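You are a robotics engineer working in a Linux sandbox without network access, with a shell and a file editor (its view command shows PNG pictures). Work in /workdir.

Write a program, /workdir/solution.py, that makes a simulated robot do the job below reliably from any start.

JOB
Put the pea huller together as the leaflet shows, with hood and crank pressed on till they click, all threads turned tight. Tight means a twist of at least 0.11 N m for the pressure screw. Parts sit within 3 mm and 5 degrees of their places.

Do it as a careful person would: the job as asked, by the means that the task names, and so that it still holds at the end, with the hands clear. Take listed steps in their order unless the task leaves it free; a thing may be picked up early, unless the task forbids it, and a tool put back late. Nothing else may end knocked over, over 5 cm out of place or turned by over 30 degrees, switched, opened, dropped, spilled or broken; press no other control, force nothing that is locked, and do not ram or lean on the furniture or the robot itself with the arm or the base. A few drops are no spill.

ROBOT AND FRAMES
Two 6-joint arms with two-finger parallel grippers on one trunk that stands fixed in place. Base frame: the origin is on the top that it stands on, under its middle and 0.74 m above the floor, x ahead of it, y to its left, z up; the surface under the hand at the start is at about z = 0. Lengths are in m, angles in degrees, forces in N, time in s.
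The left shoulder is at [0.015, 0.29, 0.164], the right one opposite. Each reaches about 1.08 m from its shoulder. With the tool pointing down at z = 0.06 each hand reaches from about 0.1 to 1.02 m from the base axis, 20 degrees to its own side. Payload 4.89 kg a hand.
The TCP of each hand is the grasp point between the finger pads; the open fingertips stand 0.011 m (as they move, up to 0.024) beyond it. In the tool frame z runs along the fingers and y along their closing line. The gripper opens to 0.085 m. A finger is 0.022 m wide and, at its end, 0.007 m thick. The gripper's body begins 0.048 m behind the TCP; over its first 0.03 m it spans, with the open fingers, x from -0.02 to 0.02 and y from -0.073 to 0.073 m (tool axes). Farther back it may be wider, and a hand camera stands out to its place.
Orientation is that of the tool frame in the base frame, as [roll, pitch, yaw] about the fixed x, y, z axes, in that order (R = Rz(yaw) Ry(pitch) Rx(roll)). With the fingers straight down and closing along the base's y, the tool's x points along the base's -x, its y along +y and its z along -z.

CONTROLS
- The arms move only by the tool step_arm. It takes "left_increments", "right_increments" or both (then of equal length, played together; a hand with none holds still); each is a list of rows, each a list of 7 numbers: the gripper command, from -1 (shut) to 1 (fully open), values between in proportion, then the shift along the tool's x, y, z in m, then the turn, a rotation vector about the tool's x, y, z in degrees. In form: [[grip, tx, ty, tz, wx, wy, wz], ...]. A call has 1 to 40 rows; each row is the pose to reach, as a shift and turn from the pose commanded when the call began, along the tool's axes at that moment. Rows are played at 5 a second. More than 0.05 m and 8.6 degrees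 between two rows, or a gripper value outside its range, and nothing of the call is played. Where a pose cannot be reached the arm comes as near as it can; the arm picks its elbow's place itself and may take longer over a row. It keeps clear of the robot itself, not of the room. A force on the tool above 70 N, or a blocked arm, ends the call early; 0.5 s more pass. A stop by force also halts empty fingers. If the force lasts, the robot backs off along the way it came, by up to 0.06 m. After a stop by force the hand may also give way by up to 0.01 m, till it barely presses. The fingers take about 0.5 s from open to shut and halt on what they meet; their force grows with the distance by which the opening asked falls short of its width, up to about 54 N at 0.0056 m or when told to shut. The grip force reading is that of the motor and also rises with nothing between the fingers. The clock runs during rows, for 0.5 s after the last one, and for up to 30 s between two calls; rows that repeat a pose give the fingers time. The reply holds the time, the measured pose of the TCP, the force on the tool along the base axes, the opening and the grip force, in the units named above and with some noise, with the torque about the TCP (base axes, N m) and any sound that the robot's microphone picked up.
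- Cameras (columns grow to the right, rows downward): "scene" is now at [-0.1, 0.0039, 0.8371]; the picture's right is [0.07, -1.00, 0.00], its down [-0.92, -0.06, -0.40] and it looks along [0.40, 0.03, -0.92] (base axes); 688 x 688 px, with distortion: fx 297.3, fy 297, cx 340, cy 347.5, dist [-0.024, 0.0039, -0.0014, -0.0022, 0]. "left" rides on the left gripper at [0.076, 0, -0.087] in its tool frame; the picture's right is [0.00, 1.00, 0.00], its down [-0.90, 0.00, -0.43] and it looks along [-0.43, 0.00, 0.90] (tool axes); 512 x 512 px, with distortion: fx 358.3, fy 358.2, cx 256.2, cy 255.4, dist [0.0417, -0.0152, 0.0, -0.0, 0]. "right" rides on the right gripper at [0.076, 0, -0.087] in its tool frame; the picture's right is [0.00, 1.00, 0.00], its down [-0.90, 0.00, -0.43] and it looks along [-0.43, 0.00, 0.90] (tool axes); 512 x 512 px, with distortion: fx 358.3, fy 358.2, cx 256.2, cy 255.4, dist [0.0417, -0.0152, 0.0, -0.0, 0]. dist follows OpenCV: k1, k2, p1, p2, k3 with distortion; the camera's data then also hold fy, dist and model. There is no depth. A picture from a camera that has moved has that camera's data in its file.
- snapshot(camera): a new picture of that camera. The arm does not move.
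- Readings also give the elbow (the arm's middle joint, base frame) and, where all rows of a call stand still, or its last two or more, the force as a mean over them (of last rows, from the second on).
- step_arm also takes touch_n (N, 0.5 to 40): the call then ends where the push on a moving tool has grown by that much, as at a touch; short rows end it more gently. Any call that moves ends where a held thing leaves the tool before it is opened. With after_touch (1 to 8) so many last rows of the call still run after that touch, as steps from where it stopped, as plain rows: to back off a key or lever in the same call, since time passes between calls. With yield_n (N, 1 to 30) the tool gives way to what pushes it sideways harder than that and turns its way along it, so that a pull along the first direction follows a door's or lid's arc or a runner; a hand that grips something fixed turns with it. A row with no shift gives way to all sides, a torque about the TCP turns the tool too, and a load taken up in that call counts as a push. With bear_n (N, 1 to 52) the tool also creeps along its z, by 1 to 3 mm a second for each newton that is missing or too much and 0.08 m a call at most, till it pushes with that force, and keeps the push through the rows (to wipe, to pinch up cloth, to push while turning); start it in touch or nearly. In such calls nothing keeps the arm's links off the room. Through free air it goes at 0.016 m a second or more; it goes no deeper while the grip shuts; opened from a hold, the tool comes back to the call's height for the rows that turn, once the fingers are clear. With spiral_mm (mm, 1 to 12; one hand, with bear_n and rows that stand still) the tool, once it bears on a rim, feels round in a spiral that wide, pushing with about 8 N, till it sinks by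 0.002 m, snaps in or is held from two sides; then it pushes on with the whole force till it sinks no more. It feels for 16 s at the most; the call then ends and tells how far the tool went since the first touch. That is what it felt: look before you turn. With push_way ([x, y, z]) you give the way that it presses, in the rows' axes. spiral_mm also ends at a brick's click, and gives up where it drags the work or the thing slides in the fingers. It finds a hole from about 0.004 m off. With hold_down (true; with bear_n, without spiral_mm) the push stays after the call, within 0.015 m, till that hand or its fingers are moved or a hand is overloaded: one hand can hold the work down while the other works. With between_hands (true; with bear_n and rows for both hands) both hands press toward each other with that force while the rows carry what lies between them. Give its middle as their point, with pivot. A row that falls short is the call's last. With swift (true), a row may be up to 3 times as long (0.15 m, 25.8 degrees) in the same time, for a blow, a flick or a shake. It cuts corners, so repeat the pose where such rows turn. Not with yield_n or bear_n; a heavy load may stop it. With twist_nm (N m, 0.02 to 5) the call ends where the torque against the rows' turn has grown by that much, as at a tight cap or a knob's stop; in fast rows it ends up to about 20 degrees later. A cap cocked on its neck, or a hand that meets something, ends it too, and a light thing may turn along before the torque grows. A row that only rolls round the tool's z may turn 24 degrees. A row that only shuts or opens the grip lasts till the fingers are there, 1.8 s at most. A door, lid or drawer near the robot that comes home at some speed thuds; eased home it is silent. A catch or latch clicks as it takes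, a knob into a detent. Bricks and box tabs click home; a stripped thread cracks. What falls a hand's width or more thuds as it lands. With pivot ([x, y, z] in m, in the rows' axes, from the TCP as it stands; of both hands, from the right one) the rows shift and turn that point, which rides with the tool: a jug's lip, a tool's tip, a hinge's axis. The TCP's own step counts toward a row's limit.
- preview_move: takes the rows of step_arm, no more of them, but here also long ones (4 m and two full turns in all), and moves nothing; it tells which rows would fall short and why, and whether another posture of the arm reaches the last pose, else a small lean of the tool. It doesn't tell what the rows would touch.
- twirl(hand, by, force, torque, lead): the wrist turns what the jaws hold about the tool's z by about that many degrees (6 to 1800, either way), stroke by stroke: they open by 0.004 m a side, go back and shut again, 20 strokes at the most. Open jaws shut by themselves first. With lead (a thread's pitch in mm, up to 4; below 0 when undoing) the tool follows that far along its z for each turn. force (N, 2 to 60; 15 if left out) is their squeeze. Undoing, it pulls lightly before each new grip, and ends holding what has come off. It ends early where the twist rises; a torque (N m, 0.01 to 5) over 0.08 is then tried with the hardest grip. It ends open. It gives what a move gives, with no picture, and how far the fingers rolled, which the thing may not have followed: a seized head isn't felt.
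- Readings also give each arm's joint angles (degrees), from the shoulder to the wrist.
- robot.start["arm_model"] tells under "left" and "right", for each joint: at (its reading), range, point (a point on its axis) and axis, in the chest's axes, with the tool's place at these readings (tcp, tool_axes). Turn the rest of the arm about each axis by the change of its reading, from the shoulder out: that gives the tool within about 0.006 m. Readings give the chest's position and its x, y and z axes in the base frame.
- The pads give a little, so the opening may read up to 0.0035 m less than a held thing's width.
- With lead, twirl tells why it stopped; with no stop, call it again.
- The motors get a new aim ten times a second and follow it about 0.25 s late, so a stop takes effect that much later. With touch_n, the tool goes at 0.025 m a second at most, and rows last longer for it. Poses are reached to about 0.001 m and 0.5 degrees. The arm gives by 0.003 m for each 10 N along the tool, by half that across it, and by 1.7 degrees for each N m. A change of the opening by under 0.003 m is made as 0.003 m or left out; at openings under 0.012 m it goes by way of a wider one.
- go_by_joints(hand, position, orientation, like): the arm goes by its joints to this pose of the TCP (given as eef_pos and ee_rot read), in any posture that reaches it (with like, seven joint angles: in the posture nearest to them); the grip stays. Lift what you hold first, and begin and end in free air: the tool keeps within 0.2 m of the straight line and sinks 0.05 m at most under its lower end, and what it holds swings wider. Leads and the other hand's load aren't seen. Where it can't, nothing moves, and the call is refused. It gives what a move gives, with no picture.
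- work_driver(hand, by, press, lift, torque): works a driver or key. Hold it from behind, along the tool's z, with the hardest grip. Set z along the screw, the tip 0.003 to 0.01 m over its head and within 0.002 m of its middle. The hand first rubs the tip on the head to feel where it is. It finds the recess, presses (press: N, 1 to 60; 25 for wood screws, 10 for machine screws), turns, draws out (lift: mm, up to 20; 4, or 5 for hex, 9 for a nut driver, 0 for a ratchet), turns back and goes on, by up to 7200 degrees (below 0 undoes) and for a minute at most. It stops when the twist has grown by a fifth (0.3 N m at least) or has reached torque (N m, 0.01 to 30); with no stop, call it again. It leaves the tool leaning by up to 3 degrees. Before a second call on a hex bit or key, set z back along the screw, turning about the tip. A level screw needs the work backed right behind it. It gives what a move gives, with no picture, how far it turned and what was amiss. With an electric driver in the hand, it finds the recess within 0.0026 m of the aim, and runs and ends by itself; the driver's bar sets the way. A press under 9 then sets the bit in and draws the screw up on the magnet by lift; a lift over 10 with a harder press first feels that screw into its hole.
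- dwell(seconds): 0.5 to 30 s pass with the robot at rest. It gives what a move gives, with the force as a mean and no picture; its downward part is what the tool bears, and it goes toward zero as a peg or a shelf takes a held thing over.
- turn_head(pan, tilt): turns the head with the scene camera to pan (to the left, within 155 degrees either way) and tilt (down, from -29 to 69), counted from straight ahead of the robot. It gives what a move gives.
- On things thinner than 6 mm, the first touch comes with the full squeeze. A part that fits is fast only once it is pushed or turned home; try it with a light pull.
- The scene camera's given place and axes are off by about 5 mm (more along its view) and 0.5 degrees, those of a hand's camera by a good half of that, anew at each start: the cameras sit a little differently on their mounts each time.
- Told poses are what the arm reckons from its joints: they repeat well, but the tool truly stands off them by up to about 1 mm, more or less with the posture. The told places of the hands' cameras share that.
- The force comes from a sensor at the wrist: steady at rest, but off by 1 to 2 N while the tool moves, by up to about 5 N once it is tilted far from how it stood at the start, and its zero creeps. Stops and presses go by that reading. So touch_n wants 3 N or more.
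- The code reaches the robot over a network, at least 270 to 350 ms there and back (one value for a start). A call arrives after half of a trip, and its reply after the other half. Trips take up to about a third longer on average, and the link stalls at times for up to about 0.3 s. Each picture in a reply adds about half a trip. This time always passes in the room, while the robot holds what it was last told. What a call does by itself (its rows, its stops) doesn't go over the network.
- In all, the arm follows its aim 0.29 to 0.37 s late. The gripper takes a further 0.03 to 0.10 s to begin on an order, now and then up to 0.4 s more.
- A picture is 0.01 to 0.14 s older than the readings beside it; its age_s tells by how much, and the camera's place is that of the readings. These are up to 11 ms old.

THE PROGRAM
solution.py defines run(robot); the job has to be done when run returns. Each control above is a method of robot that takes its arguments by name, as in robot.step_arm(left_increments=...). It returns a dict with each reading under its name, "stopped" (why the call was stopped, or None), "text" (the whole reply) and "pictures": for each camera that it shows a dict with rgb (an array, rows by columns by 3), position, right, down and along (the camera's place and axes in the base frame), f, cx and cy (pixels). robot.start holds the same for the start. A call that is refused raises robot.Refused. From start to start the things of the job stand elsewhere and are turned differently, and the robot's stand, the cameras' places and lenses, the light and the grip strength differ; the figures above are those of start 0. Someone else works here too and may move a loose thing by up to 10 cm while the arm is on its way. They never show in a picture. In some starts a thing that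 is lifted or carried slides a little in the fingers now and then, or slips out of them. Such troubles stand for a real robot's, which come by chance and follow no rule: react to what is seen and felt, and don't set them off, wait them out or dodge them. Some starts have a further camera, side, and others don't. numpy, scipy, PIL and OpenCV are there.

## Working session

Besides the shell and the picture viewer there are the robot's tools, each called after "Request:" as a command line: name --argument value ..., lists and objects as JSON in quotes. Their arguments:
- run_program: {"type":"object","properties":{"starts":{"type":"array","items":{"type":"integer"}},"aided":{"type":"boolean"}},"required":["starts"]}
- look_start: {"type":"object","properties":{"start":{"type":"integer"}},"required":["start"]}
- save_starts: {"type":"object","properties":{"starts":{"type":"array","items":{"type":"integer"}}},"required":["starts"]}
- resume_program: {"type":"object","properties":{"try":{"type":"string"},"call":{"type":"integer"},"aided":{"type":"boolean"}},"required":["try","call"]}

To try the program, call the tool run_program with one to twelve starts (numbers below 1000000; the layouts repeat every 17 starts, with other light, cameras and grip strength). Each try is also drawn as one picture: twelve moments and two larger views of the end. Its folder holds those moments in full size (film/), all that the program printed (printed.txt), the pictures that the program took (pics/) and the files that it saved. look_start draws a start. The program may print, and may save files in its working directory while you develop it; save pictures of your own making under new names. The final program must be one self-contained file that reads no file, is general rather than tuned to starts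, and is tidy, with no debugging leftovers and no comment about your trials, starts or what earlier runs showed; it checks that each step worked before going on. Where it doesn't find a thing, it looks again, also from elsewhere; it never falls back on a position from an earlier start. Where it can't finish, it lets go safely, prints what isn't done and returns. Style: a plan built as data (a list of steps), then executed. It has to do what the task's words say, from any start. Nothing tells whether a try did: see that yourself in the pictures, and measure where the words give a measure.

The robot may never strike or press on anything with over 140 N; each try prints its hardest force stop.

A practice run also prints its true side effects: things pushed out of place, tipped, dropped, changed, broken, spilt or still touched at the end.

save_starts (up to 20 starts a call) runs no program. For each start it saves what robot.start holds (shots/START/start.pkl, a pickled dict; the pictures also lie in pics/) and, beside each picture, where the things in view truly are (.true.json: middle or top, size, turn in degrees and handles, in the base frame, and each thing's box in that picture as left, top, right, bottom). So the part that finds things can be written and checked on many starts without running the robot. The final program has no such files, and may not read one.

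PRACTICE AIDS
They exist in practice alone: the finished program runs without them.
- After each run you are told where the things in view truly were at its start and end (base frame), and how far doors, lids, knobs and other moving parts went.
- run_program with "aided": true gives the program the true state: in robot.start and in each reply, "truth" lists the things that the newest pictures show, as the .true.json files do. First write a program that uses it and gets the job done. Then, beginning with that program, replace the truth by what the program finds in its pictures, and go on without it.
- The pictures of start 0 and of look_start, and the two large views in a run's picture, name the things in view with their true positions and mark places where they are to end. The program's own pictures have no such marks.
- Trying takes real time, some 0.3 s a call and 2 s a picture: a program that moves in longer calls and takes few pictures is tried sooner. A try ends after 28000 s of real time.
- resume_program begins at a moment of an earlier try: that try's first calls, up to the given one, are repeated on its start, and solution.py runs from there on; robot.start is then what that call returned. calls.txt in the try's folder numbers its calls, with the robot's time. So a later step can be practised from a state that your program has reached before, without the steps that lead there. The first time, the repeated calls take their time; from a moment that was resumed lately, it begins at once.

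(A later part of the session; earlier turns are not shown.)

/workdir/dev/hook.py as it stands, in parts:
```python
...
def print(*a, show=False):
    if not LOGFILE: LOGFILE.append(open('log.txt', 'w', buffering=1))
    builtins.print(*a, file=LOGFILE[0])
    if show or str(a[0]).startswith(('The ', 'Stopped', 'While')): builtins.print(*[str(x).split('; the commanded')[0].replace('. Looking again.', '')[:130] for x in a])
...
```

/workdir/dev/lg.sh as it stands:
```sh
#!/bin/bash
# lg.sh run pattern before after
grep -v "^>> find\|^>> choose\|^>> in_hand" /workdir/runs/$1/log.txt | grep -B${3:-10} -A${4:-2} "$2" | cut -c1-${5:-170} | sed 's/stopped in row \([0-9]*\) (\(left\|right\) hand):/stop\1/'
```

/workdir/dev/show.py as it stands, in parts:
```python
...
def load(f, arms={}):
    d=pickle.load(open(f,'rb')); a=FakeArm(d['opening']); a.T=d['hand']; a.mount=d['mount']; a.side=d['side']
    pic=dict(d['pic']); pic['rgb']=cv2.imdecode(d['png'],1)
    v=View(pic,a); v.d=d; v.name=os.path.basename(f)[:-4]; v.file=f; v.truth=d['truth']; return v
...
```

View /workdir/tmp/a.jpg

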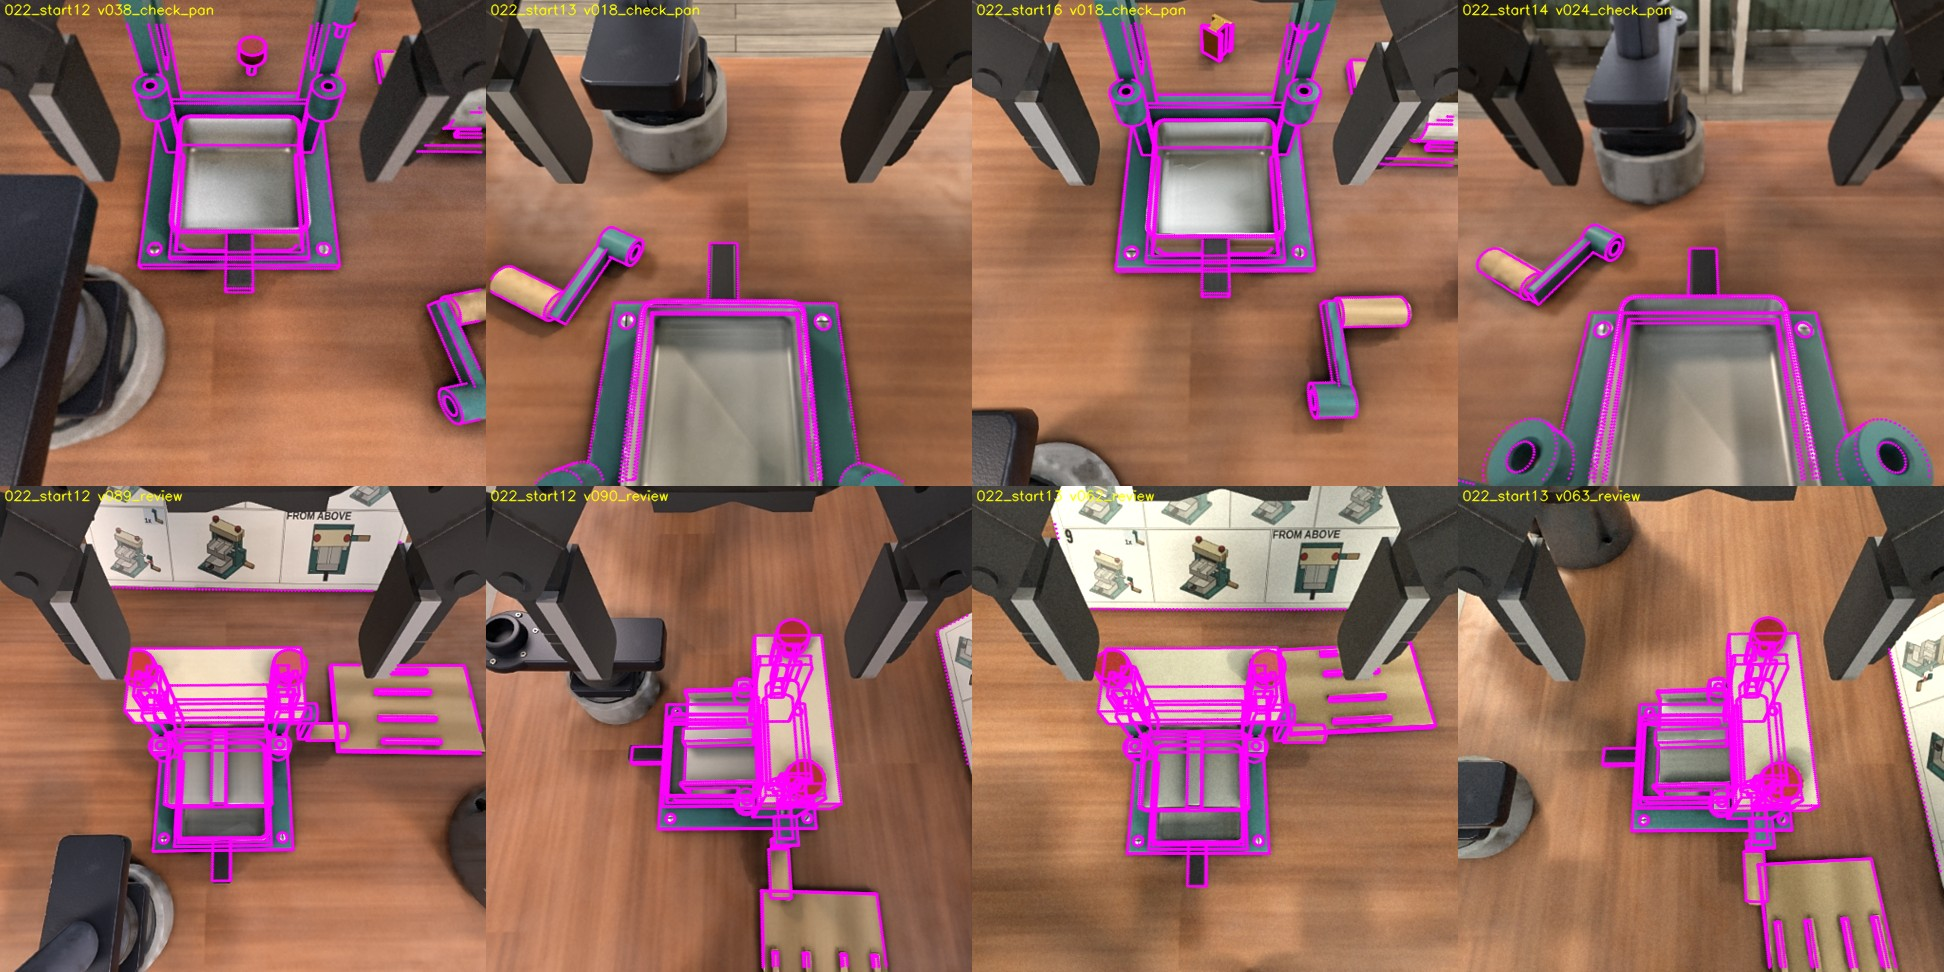

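```bash
cd /workdir; dev/lg.sh 022_start16 'The crank: the fingers closed' 32 22 200; echo; dev/lg.sh 022_start14 'check_crank$\|>> check_crank' 32 1 200
```

```text
  CHOICE left w 20 cost 0.0 spread 18 tilts [0. 0.] to [ 289.9 -171.2   80.    -0.     0.     0. ]
>> pick_crank real 990 cpu 91
[291] 747s l n11  [ 129.6 -210.   138.4] [-179.8   -0.1   91.4] F[-0.1  0.   0.5] w85.2/0
  VIEW v051_pick_crank
  fit crank [  73.4 -162.1   10.    -0.    -0.     1.2] moved [ 0.  -0.2  0.   0.   0.  -0.2] mis 0.4 agree 0.93
  BEST crank [  73.4 -162.1   10.    -0.    -0.     1.2] a0.93 c0.88 s0.21 d-0.05 | next [  79.8 -162.    10.1    0.    -0.     1.3] a0.64 c0.54 s0.13 d0.00
[293] 750s l n3  [ 129.8 -211.1   73. ] [-179.8   -0.1   91.4] F[-0.2 -0.1  0.6] w48.5/0
  VIEW v052_pick_crank
  fit crank [  73.4 -162.4   10.     0.    -0.     1.2] moved [ 0.  -0.2  0.   0.   0.   0. ] mis 0.2 agree 0.91
[295] 752s l n2  [ 129.8 -211.    65.9] [179.7  -0.1  91.4] F[0.3 0.2 0.5] w38.4/0
[296] 754s l n8 {'touch_n': 8} [ 129.9 -211.3   28.3] [179.7   0.   91.4] F[0.1 0.  0.6] w38.4/0
[297] 756s l n3  [ 130.  -211.2   28.3] [-179.8   -0.1   91.4] F[0.1 0.2 0.7] w20.1/46
[298] 758s l n4 {'touch_n': 15} [ 129.9 -211.4   53.5] [-179.9    0.    91.4] F[ 0.2  0.2 -0.6] w20.1/47
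[299] 762s l n15  [ 344.8 -247.6   98.7] [-180.     0.1   90. ] F[ 0.1 -0.3 -0.1] w20.1/46
>> lower_crank real 1012 cpu 92
  VIEW v053_in_hand_crank
  fit crank [ 289.8 -197.4   80.4   -0.    -0.1   -0. ] moved [-0.   0.2  0.2  0.1  0.   0. ] mis 0.2 agree 0.74
[301] 764s l n2  [ 344.7 -247.4   98.6] [-180.     0.1   90. ] F[ 0.3 -0.3  0. ] w20.1/47
[302] 768s l n10 {'touch_n': 6} [ 344.7 -222.1   98.5] [179.8   0.   90.2] F[ 0.4 -2.1  0.2] w20.1/47 stop10 TOUCH
[303] 769s l n2 {'touch_n': 6} [ 344.8 -222.    98.4] [179.8   0.   90.1] F[ 0.8 -1.8  0.1] w20.1/47 stop2 TOUCH
[304] 771s l n6 {'bear_n': 16} [ 345.2 -220.6   99.5] [179.6   0.4  90.2] F[  3.  -14.7  -2.4] w20.1/47 heard: snap
[305] 773s l n6 {'bear_n': 2} [ 345.  -221.1   98.4] [180.   -0.1  89.8] F[ 0.3 -0.2  0.2] w20.1/46
[306] 775s l n3  [ 345.  -221.1   98.3] [180.   -0.1  89.8] F[ 0.5 -0.1  0.6] w31.3/0
[307] 777s l n4  [ 344.8 -221.   143.1] [180.   -0.1  89.8] F[0.  0.3 0.2] w31.3/0
>> approach_crank real 1035 cpu 92
[308] preview every row is in reach
[309] 782s l n20  [ 344.8 -229.6  230.7] [-179.9    9.7 -152.5] F[-0.2  0.   0.4] w31.3/0
[310] 786s l n12  [ 345.2 -234.5  131.8] [179.9  15.3 -90.1] F[ 0.9 -0.6  1.5] w31.3/0
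[311] 788s l n3  [ 345.  -234.2  131.5] [-180.    15.2  -90.1] F[ 0.5 -0.7  1. ] w36.0/0
[312] 789s l n2  [ 344.5 -233.3  126.4] [-180.    15.2  -90.1] F[ 0.6 -1.   1.2] w36.0/0
[313] 791s l n6 {'touch_n': 8} [ 344.5 -226.    97.9] [-180.    15.2  -90.1] F[ 0.1 -0.9  1.2] w36.0/0
[314] 793s l n3  [ 344.5 -225.9   97.7] [-180.    14.7  -90.1] F[ 0.3 -0.9  1.2] w0.0/36
The crank: the fingers closed to 0 mm instead of 20 mm. Looking again.
>> back_off real 1047 cpu 92
[315] 795s l n3  [ 344.5 -225.9   97.7] [-180.    14.7  -90.1] F[ 0.3 -0.9  1.1] w10.9/0
[316] 797s l n4  [ 344.1 -233.2  126.8] [-180.    14.7  -90.1] F[ 0.7 -0.4  0.5] w10.9/0
[317] 798s l n3  [ 344.4 -233.7  229.9] [-180.    14.6  -90.1] F[ 0.9 -1.1  0.8] w10.9/0
>> seek_crank real 1052 cpu 92
[318] preview every row is in reach
[319] 804s l n16  [ 297.9 -207.3  317.3] [ 179.9   -4.9 -179.9] F[0.2 0.3 0.3] w84.8/0
  VIEW v054_seek_crank
[321] preview every row is in reach
[322] 808s l n15  [ 317.5 -225.6  317.2] [179.8  -4.8 -89.7] F[0.1 0.6 0.1] w84.8/0
  VIEW v055_seek_crank
  fit crank [ 290.5 -171.6   80.1   -0.2   25.4    0.2] moved [ 0.6 -0.4  0.1 -0.3 25.4  0.2] mis 23.9 agree 0.90
  fit crank [ 290.5 -171.6   80.1   -0.1   25.4    0.2] moved [ 0.5 -0.5  0.3 -0.2 10.4  0.2] mis 9.7 agree 0.90
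  fit crank [ 290.5 -171.6   80.1   -0.2   25.5    0.2] moved [ 0.4 -0.5  0.4 -0.2 -4.5  0.2] mis 5.3 agree 0.90
  fit crank [ 290.4 -171.4   81.4    5.2   50.2    4. ] moved [-0.6 -0.3  1.3  2.3  5.3  2.5] mis 6.9 agree 0.60
  fit crank [ 290.3 -171.5   81.7    5.4   56.2    4.9] moved [-1.3 -0.3  1.1  1.2 -3.7  2.8] mis 4.8 agree 0.61
  fit crank [ 290.5 -170.8   81.8   41.    78.7   40. ] moved [-1.6  0.3  1.   2.   6.4  7.1] mis 9.8 agree 0.68
  fit crank [ 290.3 -171.3   81.    56.    86.1   56.3] moved [-1.  -0.1  0.4 -0.2 -2.2  3.3] mis 3.9 agree 0.64
  fit crank [ 290.6 -170.8   82.1  153.8   71.3  154.2] moved [-2.1  0.4  0.1 -1.4  1.9  8.1] mis 9.4 agree 0.61
  fit crank [ 291.2 -170.6   81.   162.2   63.   160.4] moved [-1.5  0.5  0.6 -0.5 -4.3  8.8] mis 10.2 agree 0.54
  fit crank [ 291.6 -171.1   80.4  172.7   48.7  169.1] moved [-1.5  0.   1.   0.8 -4.1  7.3] mis 8.1 agree 0.52
  fit crank [ 291.3 -171.4   79.5  179.1   34.5  175.1] moved [-0.9 -0.3  1.1  1.8 -4.5  4.1] mis 5.5 agree 0.47

[322] 784s r n3  [131.4 -88.9  72.9] [ 179.9    0.1 -120.3] F[-0.3  0.1  0.3] w48.4/0
  VIEW v061_pick_crank
  fit crank [109.  -17.6  10.   -0.   -0.  -30.2] moved [-0.  -0.1 -0.  -0.  -0.  -0. ] mis 0.1 agree 0.90
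[324] 787s r n2  [131.5 -88.8  66.1] [ 179.9    0.1 -120.3] F[-0.1  0.2  0.7] w38.2/0
[325] 789s r n8 {'touch_n': 8} [131.7 -88.5  28.1] [ 179.9    0.1 -120.3] F[-0.3  0.4  0.6] w38.2/0
[326] 791s r n3  [131.8 -88.4  28.3] [-179.9   -0.2 -120.4] F[1.2 0.4 0.9] w19.9/55
[327] 793s r n4 {'touch_n': 15} [131.6 -88.8  53.1] [-179.8   -0.3 -120.3] F[ 0.   0.1 -1.1] w19.9/55
[328] 797s r n15  [345.4 -96.9  98.4] [-179.8    0.   -89.8] F[ 0.4 -0.1  0.2] w19.9/55
>> lower_crank real 1035 cpu 104
  VIEW v062_in_hand_crank
  fit crank [290.3 -47.3  80.   -0.7  -0.2   0.2] moved [ 0.   0.1 -0.2 -1.  -0.  -0. ] mis 0.9 agree 0.65
[330] 799s r n2  [345.3 -96.8  98.4] [-179.9    0.   -89.9] F[ 0.4 -0.1  0. ] w19.9/55
[331] 800s r n2  [345.3 -96.8  98.4] [-179.9    0.   -89.9] F[0.4 0.  0.2] w19.9/55
[332] 802s r n2  [345.3 -96.7  98.4] [-179.9    0.   -89.9] F[ 0.4 -0.4  0.2] w19.9/55
[333] 805s r n10 {'touch_n': 6} [346.  -72.2  98. ] [-179.9   -0.2  -89.7] F[-0.1 -1.5 -0.9] w19.9/55 stop10 TOUCH
[334] 806s r n2 {'touch_n': 6} [346.1 -72.2  97.7] [179.8  -0.3 -89.6] F[ 0.2 -1.4 -0.7] w19.9/55 stop2 TOUCH
[335] 808s r n6 {'bear_n': 16} [346.5 -70.4  97.6] [179.8  -0.8 -89.3] F[  0.2 -13.8   0.2] w19.9/54
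[336] 811s r n6 {'bear_n': 24} [347.2 -69.3  97.9] [179.8  -1.2 -89.4] F[  3.5 -25.9   2.3] w19.9/55 heard: snap
[337] 813s r n6 {'bear_n': 2} [346.2 -70.7  97.7] [179.9  -0.7 -90. ] F[ 0.4 -3.3 -1.9] w19.9/55
[338] 815s r n3  [346.1 -69.7  97.7] [179.9  -0.1 -90. ] F[ 0.7 -0.1 -0.1] w31.2/0
[339] 817s r n5  [346.  -69.8 143. ] [-180.     0.3  -90. ] F[ 0.2  0.4 -0.4] w31.2/0
>> approach_crank real 1063 cpu 105
[340] preview every row is in reach
[341] 819s r n3  [346.  -69.9 142.9] [180.    0.4 -90. ] F[ 0.   0.3 -0.2] w35.9/0
[342] 820s r n3  [346.  -83.3 126.2] [179.6  15.2 -90. ] F[-0.1  0.5 -1.4] w35.9/0
[343] 822s r n6 {'touch_n': 8} [345.5 -75.9  97.3] [-179.9   15.1  -89.9] F[ 0.4 -0.3 -1.5] w35.9/0
[344] 824s r n3  [345.6 -76.   97.4] [180.   15.1 -89.9] F[ 0.6 -0.8 -0.8] w19.9/55
[345] 826s r n6  [341.3 -76.3  75.6] [179.8  15.1 -90.1] F[ 2.4 -0.3  2.1] w19.9/54
[346] 829s r n3  [341.2 -76.3  75.1] [179.7  15.1 -90.2] F[ 0.3  0.  -1.7] w23.0/0
[347] 833s r n15  [288.7 -76.4  41.3] [-179.8   15.1  -90. ] F[ 0.6  0.2 -1.7] w23.0/0
[348] 834s r n3  [288.8 -76.3  41.3] [-179.8   14.6  -90. ] F[ 0.4  0.1 -1.7] w35.9/0
[349] 836s r n4  [288.8 -87.6  84.1] [-179.8   14.6  -90. ] F[ 0.9 -0.3 -1.8] w35.9/0
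>> check_crank real 1086 cpu 105
[350] 838s r n3  [ 287.7 -102.7  142.1] [-179.9   14.6  -90. ] F[ 0.5 -0.6 -1.6] w85.0/0
  VIEW v063_check_crank
>> sits_crank real 1088 cpu 105
```

```bash
cd /workdir; grep -n 'BEST crank' runs/022_start16/log.txt | cut -c1-120; grep -n 'BEST crank' runs/022_start12/log.txt | cut -c1-120; grep -v 'preview every\|^>> in_hand\|^  fit' runs/022_start9/log.txt | awk '/The block: it may lie/{f=1} f' | grep -v "n[0-9]*  \[.*w85" | cut -c1-175 | head -120
```

```text
62:  BEST crank [  73.4 -162.    10.    -0.    -0.     1.4] a0.92 c0.85 s1.90 d0.00 | next [  69.  -161.9   10.    -0.  
427:  BEST crank [  73.4 -162.1   10.    -0.    -0.     1.2] a0.93 c0.88 s0.21 d-0.05 | next [  79.8 -162.    10.1    0.
480:  BEST crank [ 290.5 -171.6   80.1   -0.1   25.4    0.2] aloft a0.90 c0.65 s0.31 d0.00 | next [ 290.3 -164.1   79.9 
504:  BEST crank [ 290.6 -171.3   79.6    0.1   25.     0.2] aloft a0.89 c0.63 s0.42 d0.00 | next [ 286.2 -170.8   57.2 
63:  BEST crank [ -30.8 -231.9   10.1    0.    -0.    11.3] a0.90 c0.74 s1.47 d0.00 | next [ -31.2 -228.2   10.1    0.  
588:  BEST crank [ -30.4 -231.5   10.1   -0.    -0.    11.1] a0.96 c0.87 s0.21 d-0.05 | next [ -34.8 -232.4   10.    -0.
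643:  BEST crank [ 190.7 -172.2   80.3    0.    23.5    0.4] aloft a0.94 c0.69 s0.32 d0.00 | next [ 188.  -170.3   60.1 
667:  BEST crank [ 190.7 -171.7   79.9    0.2   23.3    0.2] aloft a0.89 c0.64 s0.44 d0.00 | next [ 190.8 -171.6   79.6 
725:  BEST crank [ 190.8 -172.1   79.6    0.4   52.3    0.3] aloft a0.95 c0.74 s0.32 d0.00 | next [ 190.7 -172.3   81.3 
749:  BEST crank [ 190.6 -172.    79.9    0.    52.7    0.3] aloft a0.91 c0.72 s0.44 d0.00 | next [ 191.3 -171.9   80.8 
The block: it may lie another way round. Looking again.
>> back_off real 670 cpu 105
>> seek_block real 674 cpu 105
  VIEW v053_seek_block
  VIEW v054_seek_block
  BEST block [ 204.   -87.1    0.     0.     0.  -136.4] a0.91 c0.86 s0.27 d0.00 | next [ 194.6  -76.1    6.5  -79.8   -4.4 -136.3] aloft a0.65 c0.63 s0.36 d0.10
  VIEW v055_seek_block
  VIEW v056_seek_block
  VIEW v057_seek_block
  BEST block [ 204.   -87.6    0.     0.    -0.  -135.9] a0.90 c0.88 s0.39 d0.00 | next [ 204.3  -87.7   29.5 -180.    -0.    44.1] a0.82 c0.87 s0.38 d0.00
>> choose_block real 708 cpu 112
  CHOICE right w 20.8 cost 0.0 spread 18 tilts [0. 0.] to [241.   93.8 116.    0.   -0.    0.2]
>> pick_block real 712 cpu 112
  VIEW v058_pick_block
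[251] 521s r n3  [204.3 -86.9  84.2] [-179.9    0.  -134.7] F[ 0.1 -0.5 -0.2] w49.2/0
  VIEW v059_pick_block
[253] 523s r n2  [204.3 -87.3  77.3] [-179.9    0.  -135.3] F[ 0.1 -0.3  0. ] w38.7/0
[254] 526s r n8 {'touch_n': 8} [203.8 -87.1  39.3] [-179.9    0.  -135.3] F[-0.2 -0.2  0.4] w38.7/0
[255] 528s r n3  [203.8 -87.1  39.3] [-179.9    0.  -135.3] F[-0.2 -0.5  0.4] w20.7/54
[256] 530s r n4 {'touch_n': 15} [204.2 -87.   64.2] [-179.9    0.  -135.3] F[ 0.2 -0.3 -0.9] w20.7/55
[257] 532s r n12  [215.5 -44.4 209.5] [-179.9    0.  -146. ] F[ 0.1 -0.2  0. ] w0.0/43 heard: thud stopped in row 6 (right hand): the held thing left the tool
The block: it slipped out of the fingers. Looking again.
>> back_off real 731 cpu 112
[258] 534s r n3  [215.5 -44.3 209.5] [-180.    0. -146.] F[ 0.4 -0.3  0.2] w10.8/0
[259] 536s r n4  [215.6 -44.6 239.5] [ 179.9    0.  -146. ] F[ 0.1 -0.8 -0.2] w10.8/0
[260] 537s r n1  [215.6 -44.6 239.3] [-180.    0. -146.] F[-0.1 -0.7 -0.1] w10.8/0
>> seek_block real 734 cpu 112
  VIEW v060_seek_block
  VIEW v061_seek_block
  BEST block [ 198.9 -143.3   10.4   90.     0.   -78.2] a0.96 c0.97 s0.50 d0.00 | next [ 166.9 -149.9   10.4   90.     0.   101.7] a0.85 c0.91 s0.47 d0.00
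  VIEW v062_seek_block
  VIEW v063_seek_block
  VIEW v064_seek_block
  BEST block [ 197.9 -143.4   10.1  -89.6    0.3  102.5] aloft a0.91 c0.97 s0.80 d0.10 | next [ 167.8 -150.1    7.6  -81.4   -0.5  -77.5] aloft a0.79 c0.92 s0.76 d0.10
>> choose_block real 770 cpu 119
  CHOICE left w 22 cost 5 spread 18 tilts [59.6 30. ] to [ 140. -180.    0.    0.    0.    0.]
>> pick_block real 785 cpu 120
  VIEW v065_pick_block
[286] 604s l n3  [ 127.4 -159.5   51. ] [179.4 -59.8  12.5] F[ 0.4  0.6 -0.6] w50.1/0
  VIEW v066_pick_block
[288] 607s l n2  [ 133.4 -158.9   48.5] [-178.7  -59.2   11.4] F[ 0.7  1.1 -0.2] w39.9/0
[289] 610s l n8 {'touch_n': 8} [ 165.7 -151.3   28.7] [-178.7  -59.2   11.4] F[ 0.1  0.5 -0.3] w39.9/0
[290] 612s l n3  [ 165.8 -151.3   28.9] [-178.8  -59.2   11.4] F[0.5 0.3 0.2] w21.9/55
[291] 614s l n4 {'touch_n': 15} [ 165.7 -150.8   53.5] [-178.7  -59.1   11.4] F[ 0.8  0.8 -1.8] w21.9/55
[292] 618s l n20  [ 141.7 -162.5  204.1] [-179.7   24.9   85.3] F[ 0.3  0.3 -1.5] w21.9/55
[293] 621s l n5  [ 140.2 -163.8   58.8] [-179.9   29.9   89.9] F[ 0.   0.2 -1.6] w21.9/55
>> lower_block real 819 cpu 120
  VIEW v067_in_hand_block
  SLID block [-3.5  0.   3.3 -0.   2.7 -0. ]
[295] 623s l n2  [ 140.1 -159.1   59.6] [180.   32.7  89.9] F[-0.2 -0.1 -1.9] w21.9/55
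[296] 626s l n10 {'touch_n': 5} [ 140.1 -159.2   62. ] [179.7  33.   89.7] F[ 0.3  0.1 -2.3] w21.9/55 the left forearm leant on something, up to 75 N hardest press of base, tr
[297] 629s l n11 {'touch_n': 5} [ 140.2 -158.8   63. ] [179.5  33.3  89.6] F[ 0.1  0.5 -2.4] w21.9/55 the left forearm leant on something, up to 73 N hardest press of base, tr
[298] 631s l n11 {'touch_n': 5} [ 141.  -160.3   51.3] [179.3  33.2  89.5] F[-0.1  0.3 -1.9] w21.9/55 the left forearm leant on something, up to 73 N hardest press of base, tr
[299] 632s l n7 {'touch_n': 5} [ 141.8 -161.3   52.9] [179.   33.6  89.3] F[-0.2  0.7 -2. ] w21.9/55 the left forearm leant on something, up to 74 N hardest press of base, tru
[300] 634s l n8 {'touch_n': 5} [ 142.4 -162.3   54.6] [178.6  34.1  89.1] F[-0.1  0.1 -2.2] w21.9/54 the left forearm leant on something, up to 79 N hardest press of base, tru
[301] 635s l n8 {'touch_n': 5} [ 143.1 -163.1   56.1] [178.3  34.4  88.9] F[ 0.   0.3 -2.3] w21.9/54 the left forearm leant on something, up to 80 N hardest press of base, tru
[302] 637s l n2  [ 139.8 -158.8   59.5] [179.8  32.4  89.7] F[-0.1  0.  -2.3] w21.9/55 the left forearm leant on something, up to 18 N hardest press of base, trunk or arm so f
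  VIEW v068_in_hand_block
[304] 639s l n2  [ 140.9 -159.6   59.2] [179.8  32.4  89.7] F[ 0.   0.3 -2.5] w21.9/55 hardest press of base, trunk or arm so far: 79 N stops so far: 6
[305] 640s l n2  [ 141.6 -159.1   59.7] [-179.6   32.5   90.6] F[ 0.1  0.1 -2.4] w21.9/55 hardest press of base, trunk or arm so far: 79 N stops so far: 6
[306] 642s l n2  [ 141.5 -159.1   59.6] [-179.6   32.5   90.5] F[-0.1 -0.1 -2.3] w21.9/54 hardest press of base, trunk or arm so far: 79 N stops so far: 6
[307] 644s l n10 {'touch_n': 5} [ 142.5 -160.    49. ] [179.8  32.6  89.9] F[-0.2  0.2 -2. ] w21.9/55 the left forearm leant on something, up to 73 N hardest press of base, tr
[308] 645s l n6 {'touch_n': 5} [ 143.7 -161.6   51.1] [179.4  33.2  89.6] F[-0.4  0.4 -2.4] w21.9/55 the left forearm leant on something, up to 100 N hardest press of base, tr
[309] 647s l n7 {'touch_n': 5} [ 144.5 -162.5   53.1] [179.1  33.6  89.5] F[ 0.2  0.7 -2.4] w21.9/55 the left forearm leant on something, up to 74 N hardest press of base, tru
[310] 648s l n8 {'touch_n': 5} [ 145.2 -163.9   54.7] [178.7  34.1  89.2] F[-0.1 -0.2 -2. ] w21.9/55 the left forearm leant on something, up to 73 N hardest press of base, tru
[311] 650s l n8 {'touch_n': 5} [ 146.5 -164.8   56.6] [178.3  34.4  89.1] F[ 0.2 -0.2 -2.3] w21.9/55 the left forearm leant on something, up to 133 N hardest press of base, tr
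[312] 651s l n9 {'touch_n': 5} [ 145.6 -165.8   58. ] [178.4  34.8  89.1] F[ 0.4  0.3 -2.1] w21.9/54 the left forearm leant on something, up to 100 N hardest press of base, tr
[313] 653s l n2  [ 141.2 -159.    59.3] [180.   32.4  90. ] F[ 0.3  0.2 -2.1] w21.9/55 the left forearm leant on something, up to 19 N hardest press of base, trunk or arm so f
  VIEW v069_in_hand_block
[315] 655s l n2  [ 139.  -158.7   59. ] [-180.    32.5   90. ] F[ 0.1  0.2 -1.9] w21.9/55 hardest press of base, trunk or arm so far: 132 N stops so far: 12
[316] 656s l n2  [ 139.1 -158.6   59. ] [-180.    32.5   90. ] F[ 0.2  0.6 -2. ] w21.9/54 hardest press of base, trunk or arm so far: 132 N stops so far: 12
[317] 658s l n2  [ 139.1 -158.7   59. ] [-180.    32.5   90. ] F[ 0.2  0.3 -1.9] w21.9/54 hardest press of base, trunk or arm so far: 132 N stops so far: 12
[318] 660s l n10 {'touch_n': 5} [ 139.6 -160.4   49.9] [179.7  32.9  89.8] F[ 0.1  0.5 -2.1] w21.9/55 the left forearm leant on something, up to 74 N hardest press of base, tr
[319] 662s l n7 {'touch_n': 5} [ 140.  -161.2   51.1] [179.5  33.2  89.7] F[ 0.2  0.2 -1.9] w21.9/55 the left forearm leant on something, up to 73 N hardest press of base, tru
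[320] 663s l n7 {'touch_n': 5} [ 140.6 -162.2   52.4] [179.2  33.5  89.6] F[ 0.1  0.6 -2.4] w21.9/55 the left forearm leant on something, up to 74 N hardest press of base, tru
[321] 665s l n8 {'touch_n': 5} [ 141.5 -163.5   54.5] [178.8  34.   89.3] F[ 0.   0.9 -2.4] w21.9/55 the left forearm leant on something, up to 80 N hardest press of base, tru
[322] 666s l n8 {'touch_n': 5} [ 142.5 -164.2   55.9] [178.5  34.3  89.1] F[ 0.2  0.1 -2.3] w21.9/55 the left forearm leant on something, up to 80 N hardest press of base, tru
[323] 668s l n9 {'touch_n': 5} [ 143.2 -164.2   56. ] [178.3  34.3  89.2] F[ 0.3  0.6 -2.2] w21.9/54 the left forearm leant on something, up to 76 N hardest press of base, tru
[324] 669s l n2  [ 138.3 -159.2   59.5] [179.8  32.4  90. ] F[ 0.1  0.4 -2.1] w21.9/54 the left forearm leant on something, up to 16 N hardest press of base, trunk or arm so f
  VIEW v070_in_hand_block
[326] 671s l n2  [ 140.  -157.7   59.3] [179.8  32.4  90. ] F[ 0.2  0.  -2. ] w21.9/54 hardest press of base, trunk or arm so far: 132 N stops so far: 18
[327] 674s l n10 {'touch_n': 5} [ 139.8 -157.6   61.9] [180.   32.9  90.1] F[-0.1  0.7 -2.7] w21.9/55 the left forearm leant on something, up to 74 N hardest press of base, tr
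[328] 677s l n11 {'touch_n': 5} [ 139.9 -156.6   62.6] [179.8  33.2  90. ] F[ 0.4 -0.1 -2.3] w21.9/55 the left forearm leant on something, up to 70 N hardest press of base, tr
[329] 680s l n11 {'touch_n': 5} [ 140.1 -155.9   63.4] [179.5  33.6  89.9] F[ 0.1  0.3 -2.1] w21.9/55 the left forearm leant on something, up to 75 N hardest press of base, tr
[330] 683s l n11 {'touch_n': 5} [ 139.9 -154.8   62.3] [179.5  33.3  89.9] F[ 0.2  0.4 -2.6] w21.9/55 the left forearm leant on something, up to 69 N hardest press of base, tr
[331] 686s l n11 {'touch_n': 5} [ 140.5 -155.5   62.2] [179.5  33.1  89.9] F[ 0.4  0.6 -2. ] w21.9/54 the left forearm leant on something, up to 71 N hardest press of base, tr
[332] 690s l n11 {'touch_n': 5} [ 140.1 -154.3   62.1] [179.3  33.2  89.8] F[ 0.4  0.5 -2.6] w21.9/54 the left forearm leant on something, up to 74 N hardest press of base, tr
[333] 691s l n2  [ 140.  -157.7   60.1] [-179.9   32.8   90.2] F[ 0.3  0.6 -1.8] w21.9/54 hardest press of base, trunk or arm so far: 132 N stops so far: 24
  VIEW v071_in_hand_block
[335] 693s l n2  [ 139.6 -160.2   60. ] [-179.9   32.8   90.2] F[ 0.3  0.8 -2.3] w21.9/55 hardest press of base, trunk or arm so far: 132 N stops so far: 24
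[336] 696s l n10 {'touch_n': 5} [ 140.1 -159.9   62.8] [179.8  33.2  90.1] F[ 0.2  0.5 -2.4] w21.9/55 the left forearm leant on something, up to 74 N hardest press of base, tr
[337] 699s l n11 {'touch_n': 5} [ 139.7 -158.3   61.3] [179.8  32.9  90.1] F[ 0.6 -0.1 -2.3] w21.9/55 the left forearm leant on something, up to 76 N hardest press of base, tr
[338] 702s l n10 {'touch_n': 5} [ 139.7 -157.9   62.8] [179.6  33.1  90.1] F[ 0.6  0.4 -2.1] w21.9/55 the left forearm leant on something, up to 97 N hardest press of base, tr
[339] 705s l n11 {'touch_n': 5} [ 140.7 -159.1   51.2] [179.5  33.2  90.1] F[ 0.5  0.8 -2.3] w21.9/54 the left forearm leant on something, up to 103 N hardest press of base, t
[340] 707s l n7 {'touch_n': 5} [ 141.  -159.2   64.6] [179.2  33.6  89.9] F[ 0.3  0.6 -1.8] w21.9/54 the left forearm leant on something, up to 73 N hardest press of base, tru
[341] 710s l n12 {'touch_n': 5} [ 139.3 -159.8   64. ] [179.1  33.5  89.8] F[ 0.5  0.3 -2.2] w21.9/55 the left forearm leant on something, up to 73 N hardest press of base, tr
[342] 712s l n2  [ 139.5 -160.1   59.7] [-180.    32.7   90.3] F[ 0.3  0.3 -1.7] w21.9/54 hardest press of base, trunk or arm so far: 132 N stops so far: 30
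  VIEW v072_in_hand_block
  SLID block [-0.1  0.   1.1 -0.  -1.1 -0. ]
[344] 714s l n2  [ 139.8 -158.4   60.7] [179.9  31.2  89.9] F[ 0.3  0.2 -1.9] w21.9/55 hardest press of base, trunk or arm so far: 132 N stops so far: 30
[345] 716s l n10 {'touch_n': 5} [ 140.9 -159.5   45.2] [179.6  31.6  89.7] F[ 0.   0.  -1.7] w21.9/54 the left forearm leant on something, up to 74 N hardest press of base, tr
[346] 718s l n5 {'touch_n': 5} [ 141.5 -160.5   46.8] [179.3  31.9  89.6] F[ 0.2  0.4 -2.1] w21.9/54 the left forearm leant on something, up to 76 N hardest press of base, tru
[347] 719s l n5 {'touch_n': 5} [ 142.5 -162.2   48.6] [178.9  32.4  89.3] F[ 0.2  0.5 -1.6] w21.9/55 the left forearm leant on something, up to 74 N hardest press of base, tru
[348] 721s l n6 {'touch_n': 5} [ 142.1 -163.2   50. ] [178.9  32.7  89.3] F[ 0.5  0.8 -2. ] w21.9/55 the left forearm leant on something, up to 75 N hardest press of base, tru
[349] 722s l n7 {'touch_n': 5} [ 141.4 -164.4   51.4] [178.9  33.2  89.1] F[ 0.1  0.2 -2.2] w21.9/54 the left forearm leant on something, up to 130 N hardest press of base, tr
[350] 724s l n7 {'touch_n': 5} [ 142.2 -164.7   51.7] [178.6  33.2  88.9] F[ 0.6  0.3 -2.1] w21.9/55 the left forearm leant on something, up to 77 N hardest press of base, tru
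[351] 726s l n3  [ 140.3 -158.8   60.2] [-179.9   31.3   90. ] F[ 0.6  0.4 -1.9] w21.9/55 the left forearm leant on something, up to 10 N hardest press of base, trunk or arm s
[352] 728s l n4 {'touch_n': 15} [ 140.2 -158.8   85.3] [-179.9   31.3   90. ] F[-0.1  0.2 -2.1] w21.9/55 hardest press of base, trunk or arm so far: 132 N stops so far: 36
[353] 733s l n20  [ 164.1 -151.3  204. ] [-179.4  -54.    16.5] F[ 0.6  0.7 -1.2] w21.9/54 hardest press of base, trunk or arm so far: 132 N stops so far: 36
[354] 735s l n5  [ 165.8 -150.9   53.6] [-179.6  -59.3   12. ] F[ 0.8  1.2 -0.6] w21.9/55 hardest press of base, trunk or arm so far: 132 N stops so far: 36
>> lower_block real 970 cpu 121
  VIEW v073_in_hand_block
  SLID block [-4.2  0.   4.8 -0.   3.5 -0. ]
[356] 737s l n2  [ 163.9 -151.4   59.5] [-179.2  -55.6   11.7] F[ 1.   0.6 -1.1] w21.9/54 hardest press of base, trunk or arm so far: 132 N stops so far: 36
[357] 738s l n2  [ 164.1 -151.4   59.5] [-179.2  -55.6   11.7] F[ 0.9  0.4 -1.2] w21.9/55 hardest press of base, trunk or arm so far: 132 N stops so far: 36
[358] 741s l n10 {'touch_n': 5} [ 164.5 -151.6   32.7] [-179.2  -55.6   11.7] F[ 0.6  0.5 -0.6] w21.9/54 hardest press of base, trunk or arm so far: 132 N stops so far: 36
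The block: it did not go into its place. Looking again.
>> back_off real 979 cpu 121
[359] 743s l n3  [ 164.5 -151.6   32.6] [-179.2  -55.6   11.7] F[0.9 0.5 0.1] w32.7/0 hardest press of base, trunk or arm so far: 132 N stops so far: 36
[360] 745s l n4  [ 139.8 -156.5   49.4] [-179.2  -55.6   11.7] F[ 1.   1.  -0.2] w32.7/0 hardest press of base, trunk or arm so far: 132 N stops so far: 36
```

View /workdir/runs/022_start9/film.png

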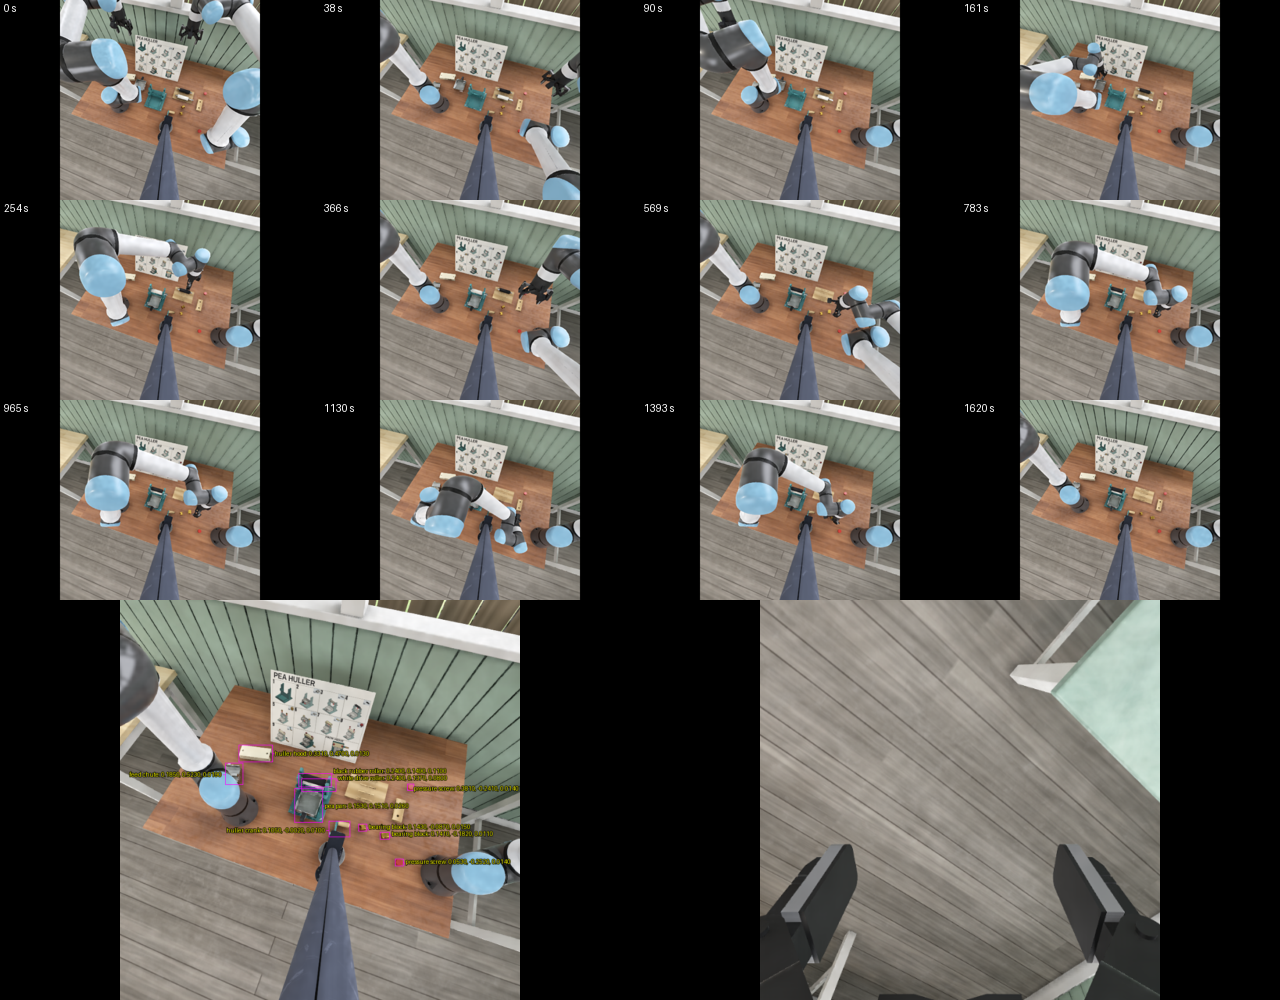

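```bash
cd /workdir; grep '^\[29[56]\]\|^\[302\]\|^\[311\]' runs/022_start9/log.txt; python3 - <<'EOF'
import pickle, numpy as np
np.set_printoptions(precision=4, suppress=True, linewidth=200)
d=pickle.load(open('shots/0/start.pkl','rb'))
for s in 'left','right':
    m=d['arm_model'][s]
    for k,v in m.items():
        if isinstance(v,list) and isinstance(v[0],dict):
            for j in v: print(j)
        else: print(k,v)
print([k for k in d])
EOF
grep -v 'preview every\|^>> in_hand\|^  fit' runs/022_start9/log.txt | awk '/^\[360\]/{f=1} f' | grep -v "^\[" | cut -c1-200 | head -90
```

```text
[295] 623s l n2  [ 140.1 -159.1   59.6] [180.   32.7  89.9] F[-0.2 -0.1 -1.9] w21.9/55
[296] 626s l n10 {'touch_n': 5} [ 140.1 -159.2   62. ] [179.7  33.   89.7] F[ 0.3  0.1 -2.3] w21.9/55 the left forearm leant on something, up to 75 N hardest press of base, trunk or arm so far: 73 N stops so far: 1 stopped in row 7 (left hand): the arm was blocked (forearm on something outside)
[302] 637s l n2  [ 139.8 -158.8   59.5] [179.8  32.4  89.7] F[-0.1  0.  -2.3] w21.9/55 the left forearm leant on something, up to 18 N hardest press of base, trunk or arm so far: 79 N stops so far: 6
[311] 650s l n8 {'touch_n': 5} [ 146.5 -164.8   56.6] [178.3  34.4  89.1] F[ 0.2 -0.2 -2.3] w21.9/55 the left forearm leant on something, up to 133 N hardest press of base, trunk or arm so far: 132 N stops so far: 11 stopped in row 4 (left hand): the arm was blocked (forearm on something outside)
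at [19.19, 20.6, 0.0, 72.09, 92.74, 89.97, 19.19]
range [[-170.0, 170.0], [-95.0, 112.0], [0.0, 0.0], [2.0, 164.0], [-66.0, 273.0], [-170.0, 170.0], [-175.0, 175.0]]
point [[0.06, 0.42, 0.0], [0.0146, 0.2897, 0.0], [0.0146, 0.2897, 0.0], [0.1989, 0.3642, 0.3979], [0.5687, 0.2355, 0.3794], [0.527, 0.1156, 0.3794], [0.6215, 0.0826, 0.2795]]
axis [[0.0, 0.0, -1.0], [0.3287, 0.9444, 0.0], [0.0, 0.0, 0.0], [0.3287, 0.9444, 0.0], [-0.3287, -0.9444, 0.0], [0.9444, -0.3287, 0.0008], [-0.0005, 0.0008, 1.0]]
slides [False, False, False, False, False, False, False]
tcp [0.6215, 0.0825, 0.1375]
tool_axes [[-1.0, 0.0, -0.0005], [0.0, 1.0, -0.0008], [0.0005, -0.0008, -1.0]]
at [1.31, -7.66, 0.0, 90.31, 82.66, 90.09, 1.32]
range [[-170.0, 170.0], [-95.0, 112.0], [0.0, 0.0], [2.0, 164.0], [-66.0, 273.0], [-170.0, 170.0], [-175.0, 175.0]]
point [[0.06, -0.42, 0.0], [0.0568, -0.282, 0.0], [0.0568, -0.282, 0.0], [0.0032, -0.4143, 0.4212], [0.3919, -0.4054, 0.4714], [0.389, -0.2784, 0.4714], [0.489, -0.2763, 0.3714]]
axis [[0.0, 0.0, 1.0], [-0.0228, 0.9997, 0.0], [0.0, 0.0, 0.0], [-0.0228, 0.9997, 0.0], [0.0228, -0.9997, 0.0], [-0.9997, -0.0228, -0.0002], [0.0002, -0.0015, -1.0]]
slides [False, False, False, False, False, False, False]
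tcp [0.489, -0.2765, 0.2294]
tool_axes [[-1.0, 0.0002, -0.0002], [0.0002, 1.0, -0.0015], [0.0002, -0.0015, -1.0]]
['stopped', 'text', 'clock', 'left_eef_pos', 'left_ee_rot', 'left_wrist_force', 'left_moment', 'left_gripper_width', 'left_gripper_force', 'left_joint angles', 'left_elbow', 'right_eef_pos', 'right_ee_rot', 'right_wrist_force', 'right_moment', 'right_gripper_width', 'right_gripper_force', 'right_joint angles', 'right_elbow', 'chest position', 'chest axes', 'head pan, tilt', 'pictures', 'arm_model']
>> seek_block real 984 cpu 121
  VIEW v074_seek_block
  VIEW v075_seek_block
  BEST block [ 196.3 -143.8   10.4   90.    -0.   -78.3] a0.93 c0.93 s0.49 d0.00 | next [ 164.1 -150.4   10.4   90.     0.   101.5] a0.85 c0.92 s0.48 d0.00
  VIEW v076_seek_block
  VIEW v077_seek_block
  VIEW v078_seek_block
  BEST block [ 194.9 -142.8   10.4   90.     0.   -74.6] a0.63 c0.90 s0.69 d0.00 | next [ 166.1 -150.6   10.4   90.    -0.   104.2] a0.59 c0.92 s0.71 d0.00
>> choose_block real 1024 cpu 128
>> choose_block real 1024 cpu 129
  CHOICE left w 22 cost 5 spread 18 tilts [60. 30.] to [ 140. -180.    0.    0.    0.  180.]
>> pick_block real 1029 cpu 129
  VIEW v079_pick_block
  VIEW v080_pick_block
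>> lower_block real 1054 cpu 129
  VIEW v081_in_hand_block
  SLID block [-2.2  0.   1.9 -0.   1.3 -0. ]
  VIEW v082_in_hand_block
  VIEW v083_in_hand_block
  VIEW v084_in_hand_block
  VIEW v085_in_hand_block
  VIEW v086_in_hand_block
>> lower_block real 1189 cpu 130
  VIEW v087_in_hand_block
  SLID block [-2.3  0.   2.2 -0.   2.6 -0. ]
The block: it did not go into its place. Looking again.
>> back_off real 1199 cpu 130
>> seek_block real 1205 cpu 130
  VIEW v088_seek_block
  VIEW v089_seek_block
  BEST block [ 196.5 -145.    10.7  -91.7   -0.4  100.9] aloft a0.90 c0.95 s0.53 d0.10 | next [ 167.4 -150.4    5.4  -74.1    0.3  -79.4] aloft a0.87 c0.94 s0.52 d0.10
  VIEW v090_seek_block
  VIEW v091_seek_block
  VIEW v092_seek_block
  BEST block [ 195.8 -144.1    6.4  -81.4   -1.4  104.1] aloft a0.64 c0.92 s0.77 d0.10 | next [ 165.5 -151.5    8.7  -87.8    1.6  -77.2] aloft a0.65 c0.91 s0.76 d0.10
>> choose_block real 1244 cpu 137
  CHOICE left w 22 cost 5 spread 18 tilts [51.4 30. ] to [ 140. -180.    0.    0.    0.  180.]
>> pick_block real 1247 cpu 137
  VIEW v093_pick_block
  VIEW v094_pick_block
>> lower_block real 1274 cpu 138
  VIEW v095_in_hand_block
  SLID block [-5.1  0.   6.5  0.   3.8 -0. ]
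  VIEW v096_in_hand_block
  VIEW v097_in_hand_block
  VIEW v098_in_hand_block
  VIEW v099_in_hand_block
  VIEW v100_in_hand_block
>> lower_block real 1447 cpu 138
  VIEW v101_in_hand_block
  SLID block [-3.8  0.   5.8  0.   1.6 -0. ]
The block: it did not go into its place. Looking again.
>> back_off real 1454 cpu 138
>> seek_block real 1460 cpu 138
  VIEW v102_seek_block
  VIEW v103_seek_block
  BEST block [ 193.6 -144.9    8.9  -91.4   -0.8   98.1] aloft a0.94 c0.95 s0.53 d0.10 | next [ 192.9 -142.8    9.4  -90.3  -13.9   98.9] aloft a0.84 c0.92 s0.51 d0.10
  VIEW v104_seek_block
  VIEW v105_seek_block
  VIEW v106_seek_block
  BEST block [ 162.5 -149.9   10.4   90.     0.    99.5] a0.70 c0.90 s0.69 d0.00 | next [ 194.5 -144.7    9.4  -94.5   -1.7   99.9] aloft a0.67 c0.93 s0.78 d0.10
>> choose_block real 1501 cpu 145
>> choose_block real 1502 cpu 146
  CHOICE left w 22 cost 5 spread 18 tilts [45. 45.] to [ 140. -180.    0.    0.    0.  150.]
>> pick_block real 1506 cpu 146
  VIEW v107_pick_block
  VIEW v108_pick_block
The block: it slipped out of the fingers. Looking again.
>> back_off real 1523 cpu 146
>> seek_block real 1527 cpu 147
  VIEW v109_seek_block
  VIEW v110_seek_block
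  BEST block [ 184.8 -176.2   10.4   90.    -0.   -95.3] a0.76 c0.91 s0.46 d0.00 | next [ 154.3 -173.4    7.4  -78.5   -2.4  -96.1] aloft a0.75 c0.91 s0.50 d0.10
  VIEW v111_seek_block
  VIEW v112_seek_block
  VIEW v113_seek_block
  BEST block [ 184.3 -176.4   10.4   90.    -0.   -94.7] a0.61 c0.89 s0.69 d0.00 | next [ 184.3 -176.    11.  -176.3   90.     0. ] a0.70 c0.89 s0.56 d0.00
>> choose_block real 1557 cpu 153
>> choose_block real 1558 cpu 153
  CHOICE left w 22 cost 1 spread 18 tilts [0. 0.] to [ 147.4 -192.8   10.4   90.     0.  -150. ]
>> pick_block real 1589 cpu 157
  VIEW v114_pick_block
  VIEW v115_pick_block
>> lower_block real 1618 cpu 157
  VIEW v116_in_hand_block
>> choose_block real 1634 cpu 157
>> choose_block real 1634 cpu 158
  CHOICE left w 22 cost 1 spread 18 tilts [0.1 0. ] to [ 147.4 -192.8   10.4   90.     0.  -150. ]
>> pick_block real 1635 cpu 158
  VIEW v117_pick_block
```

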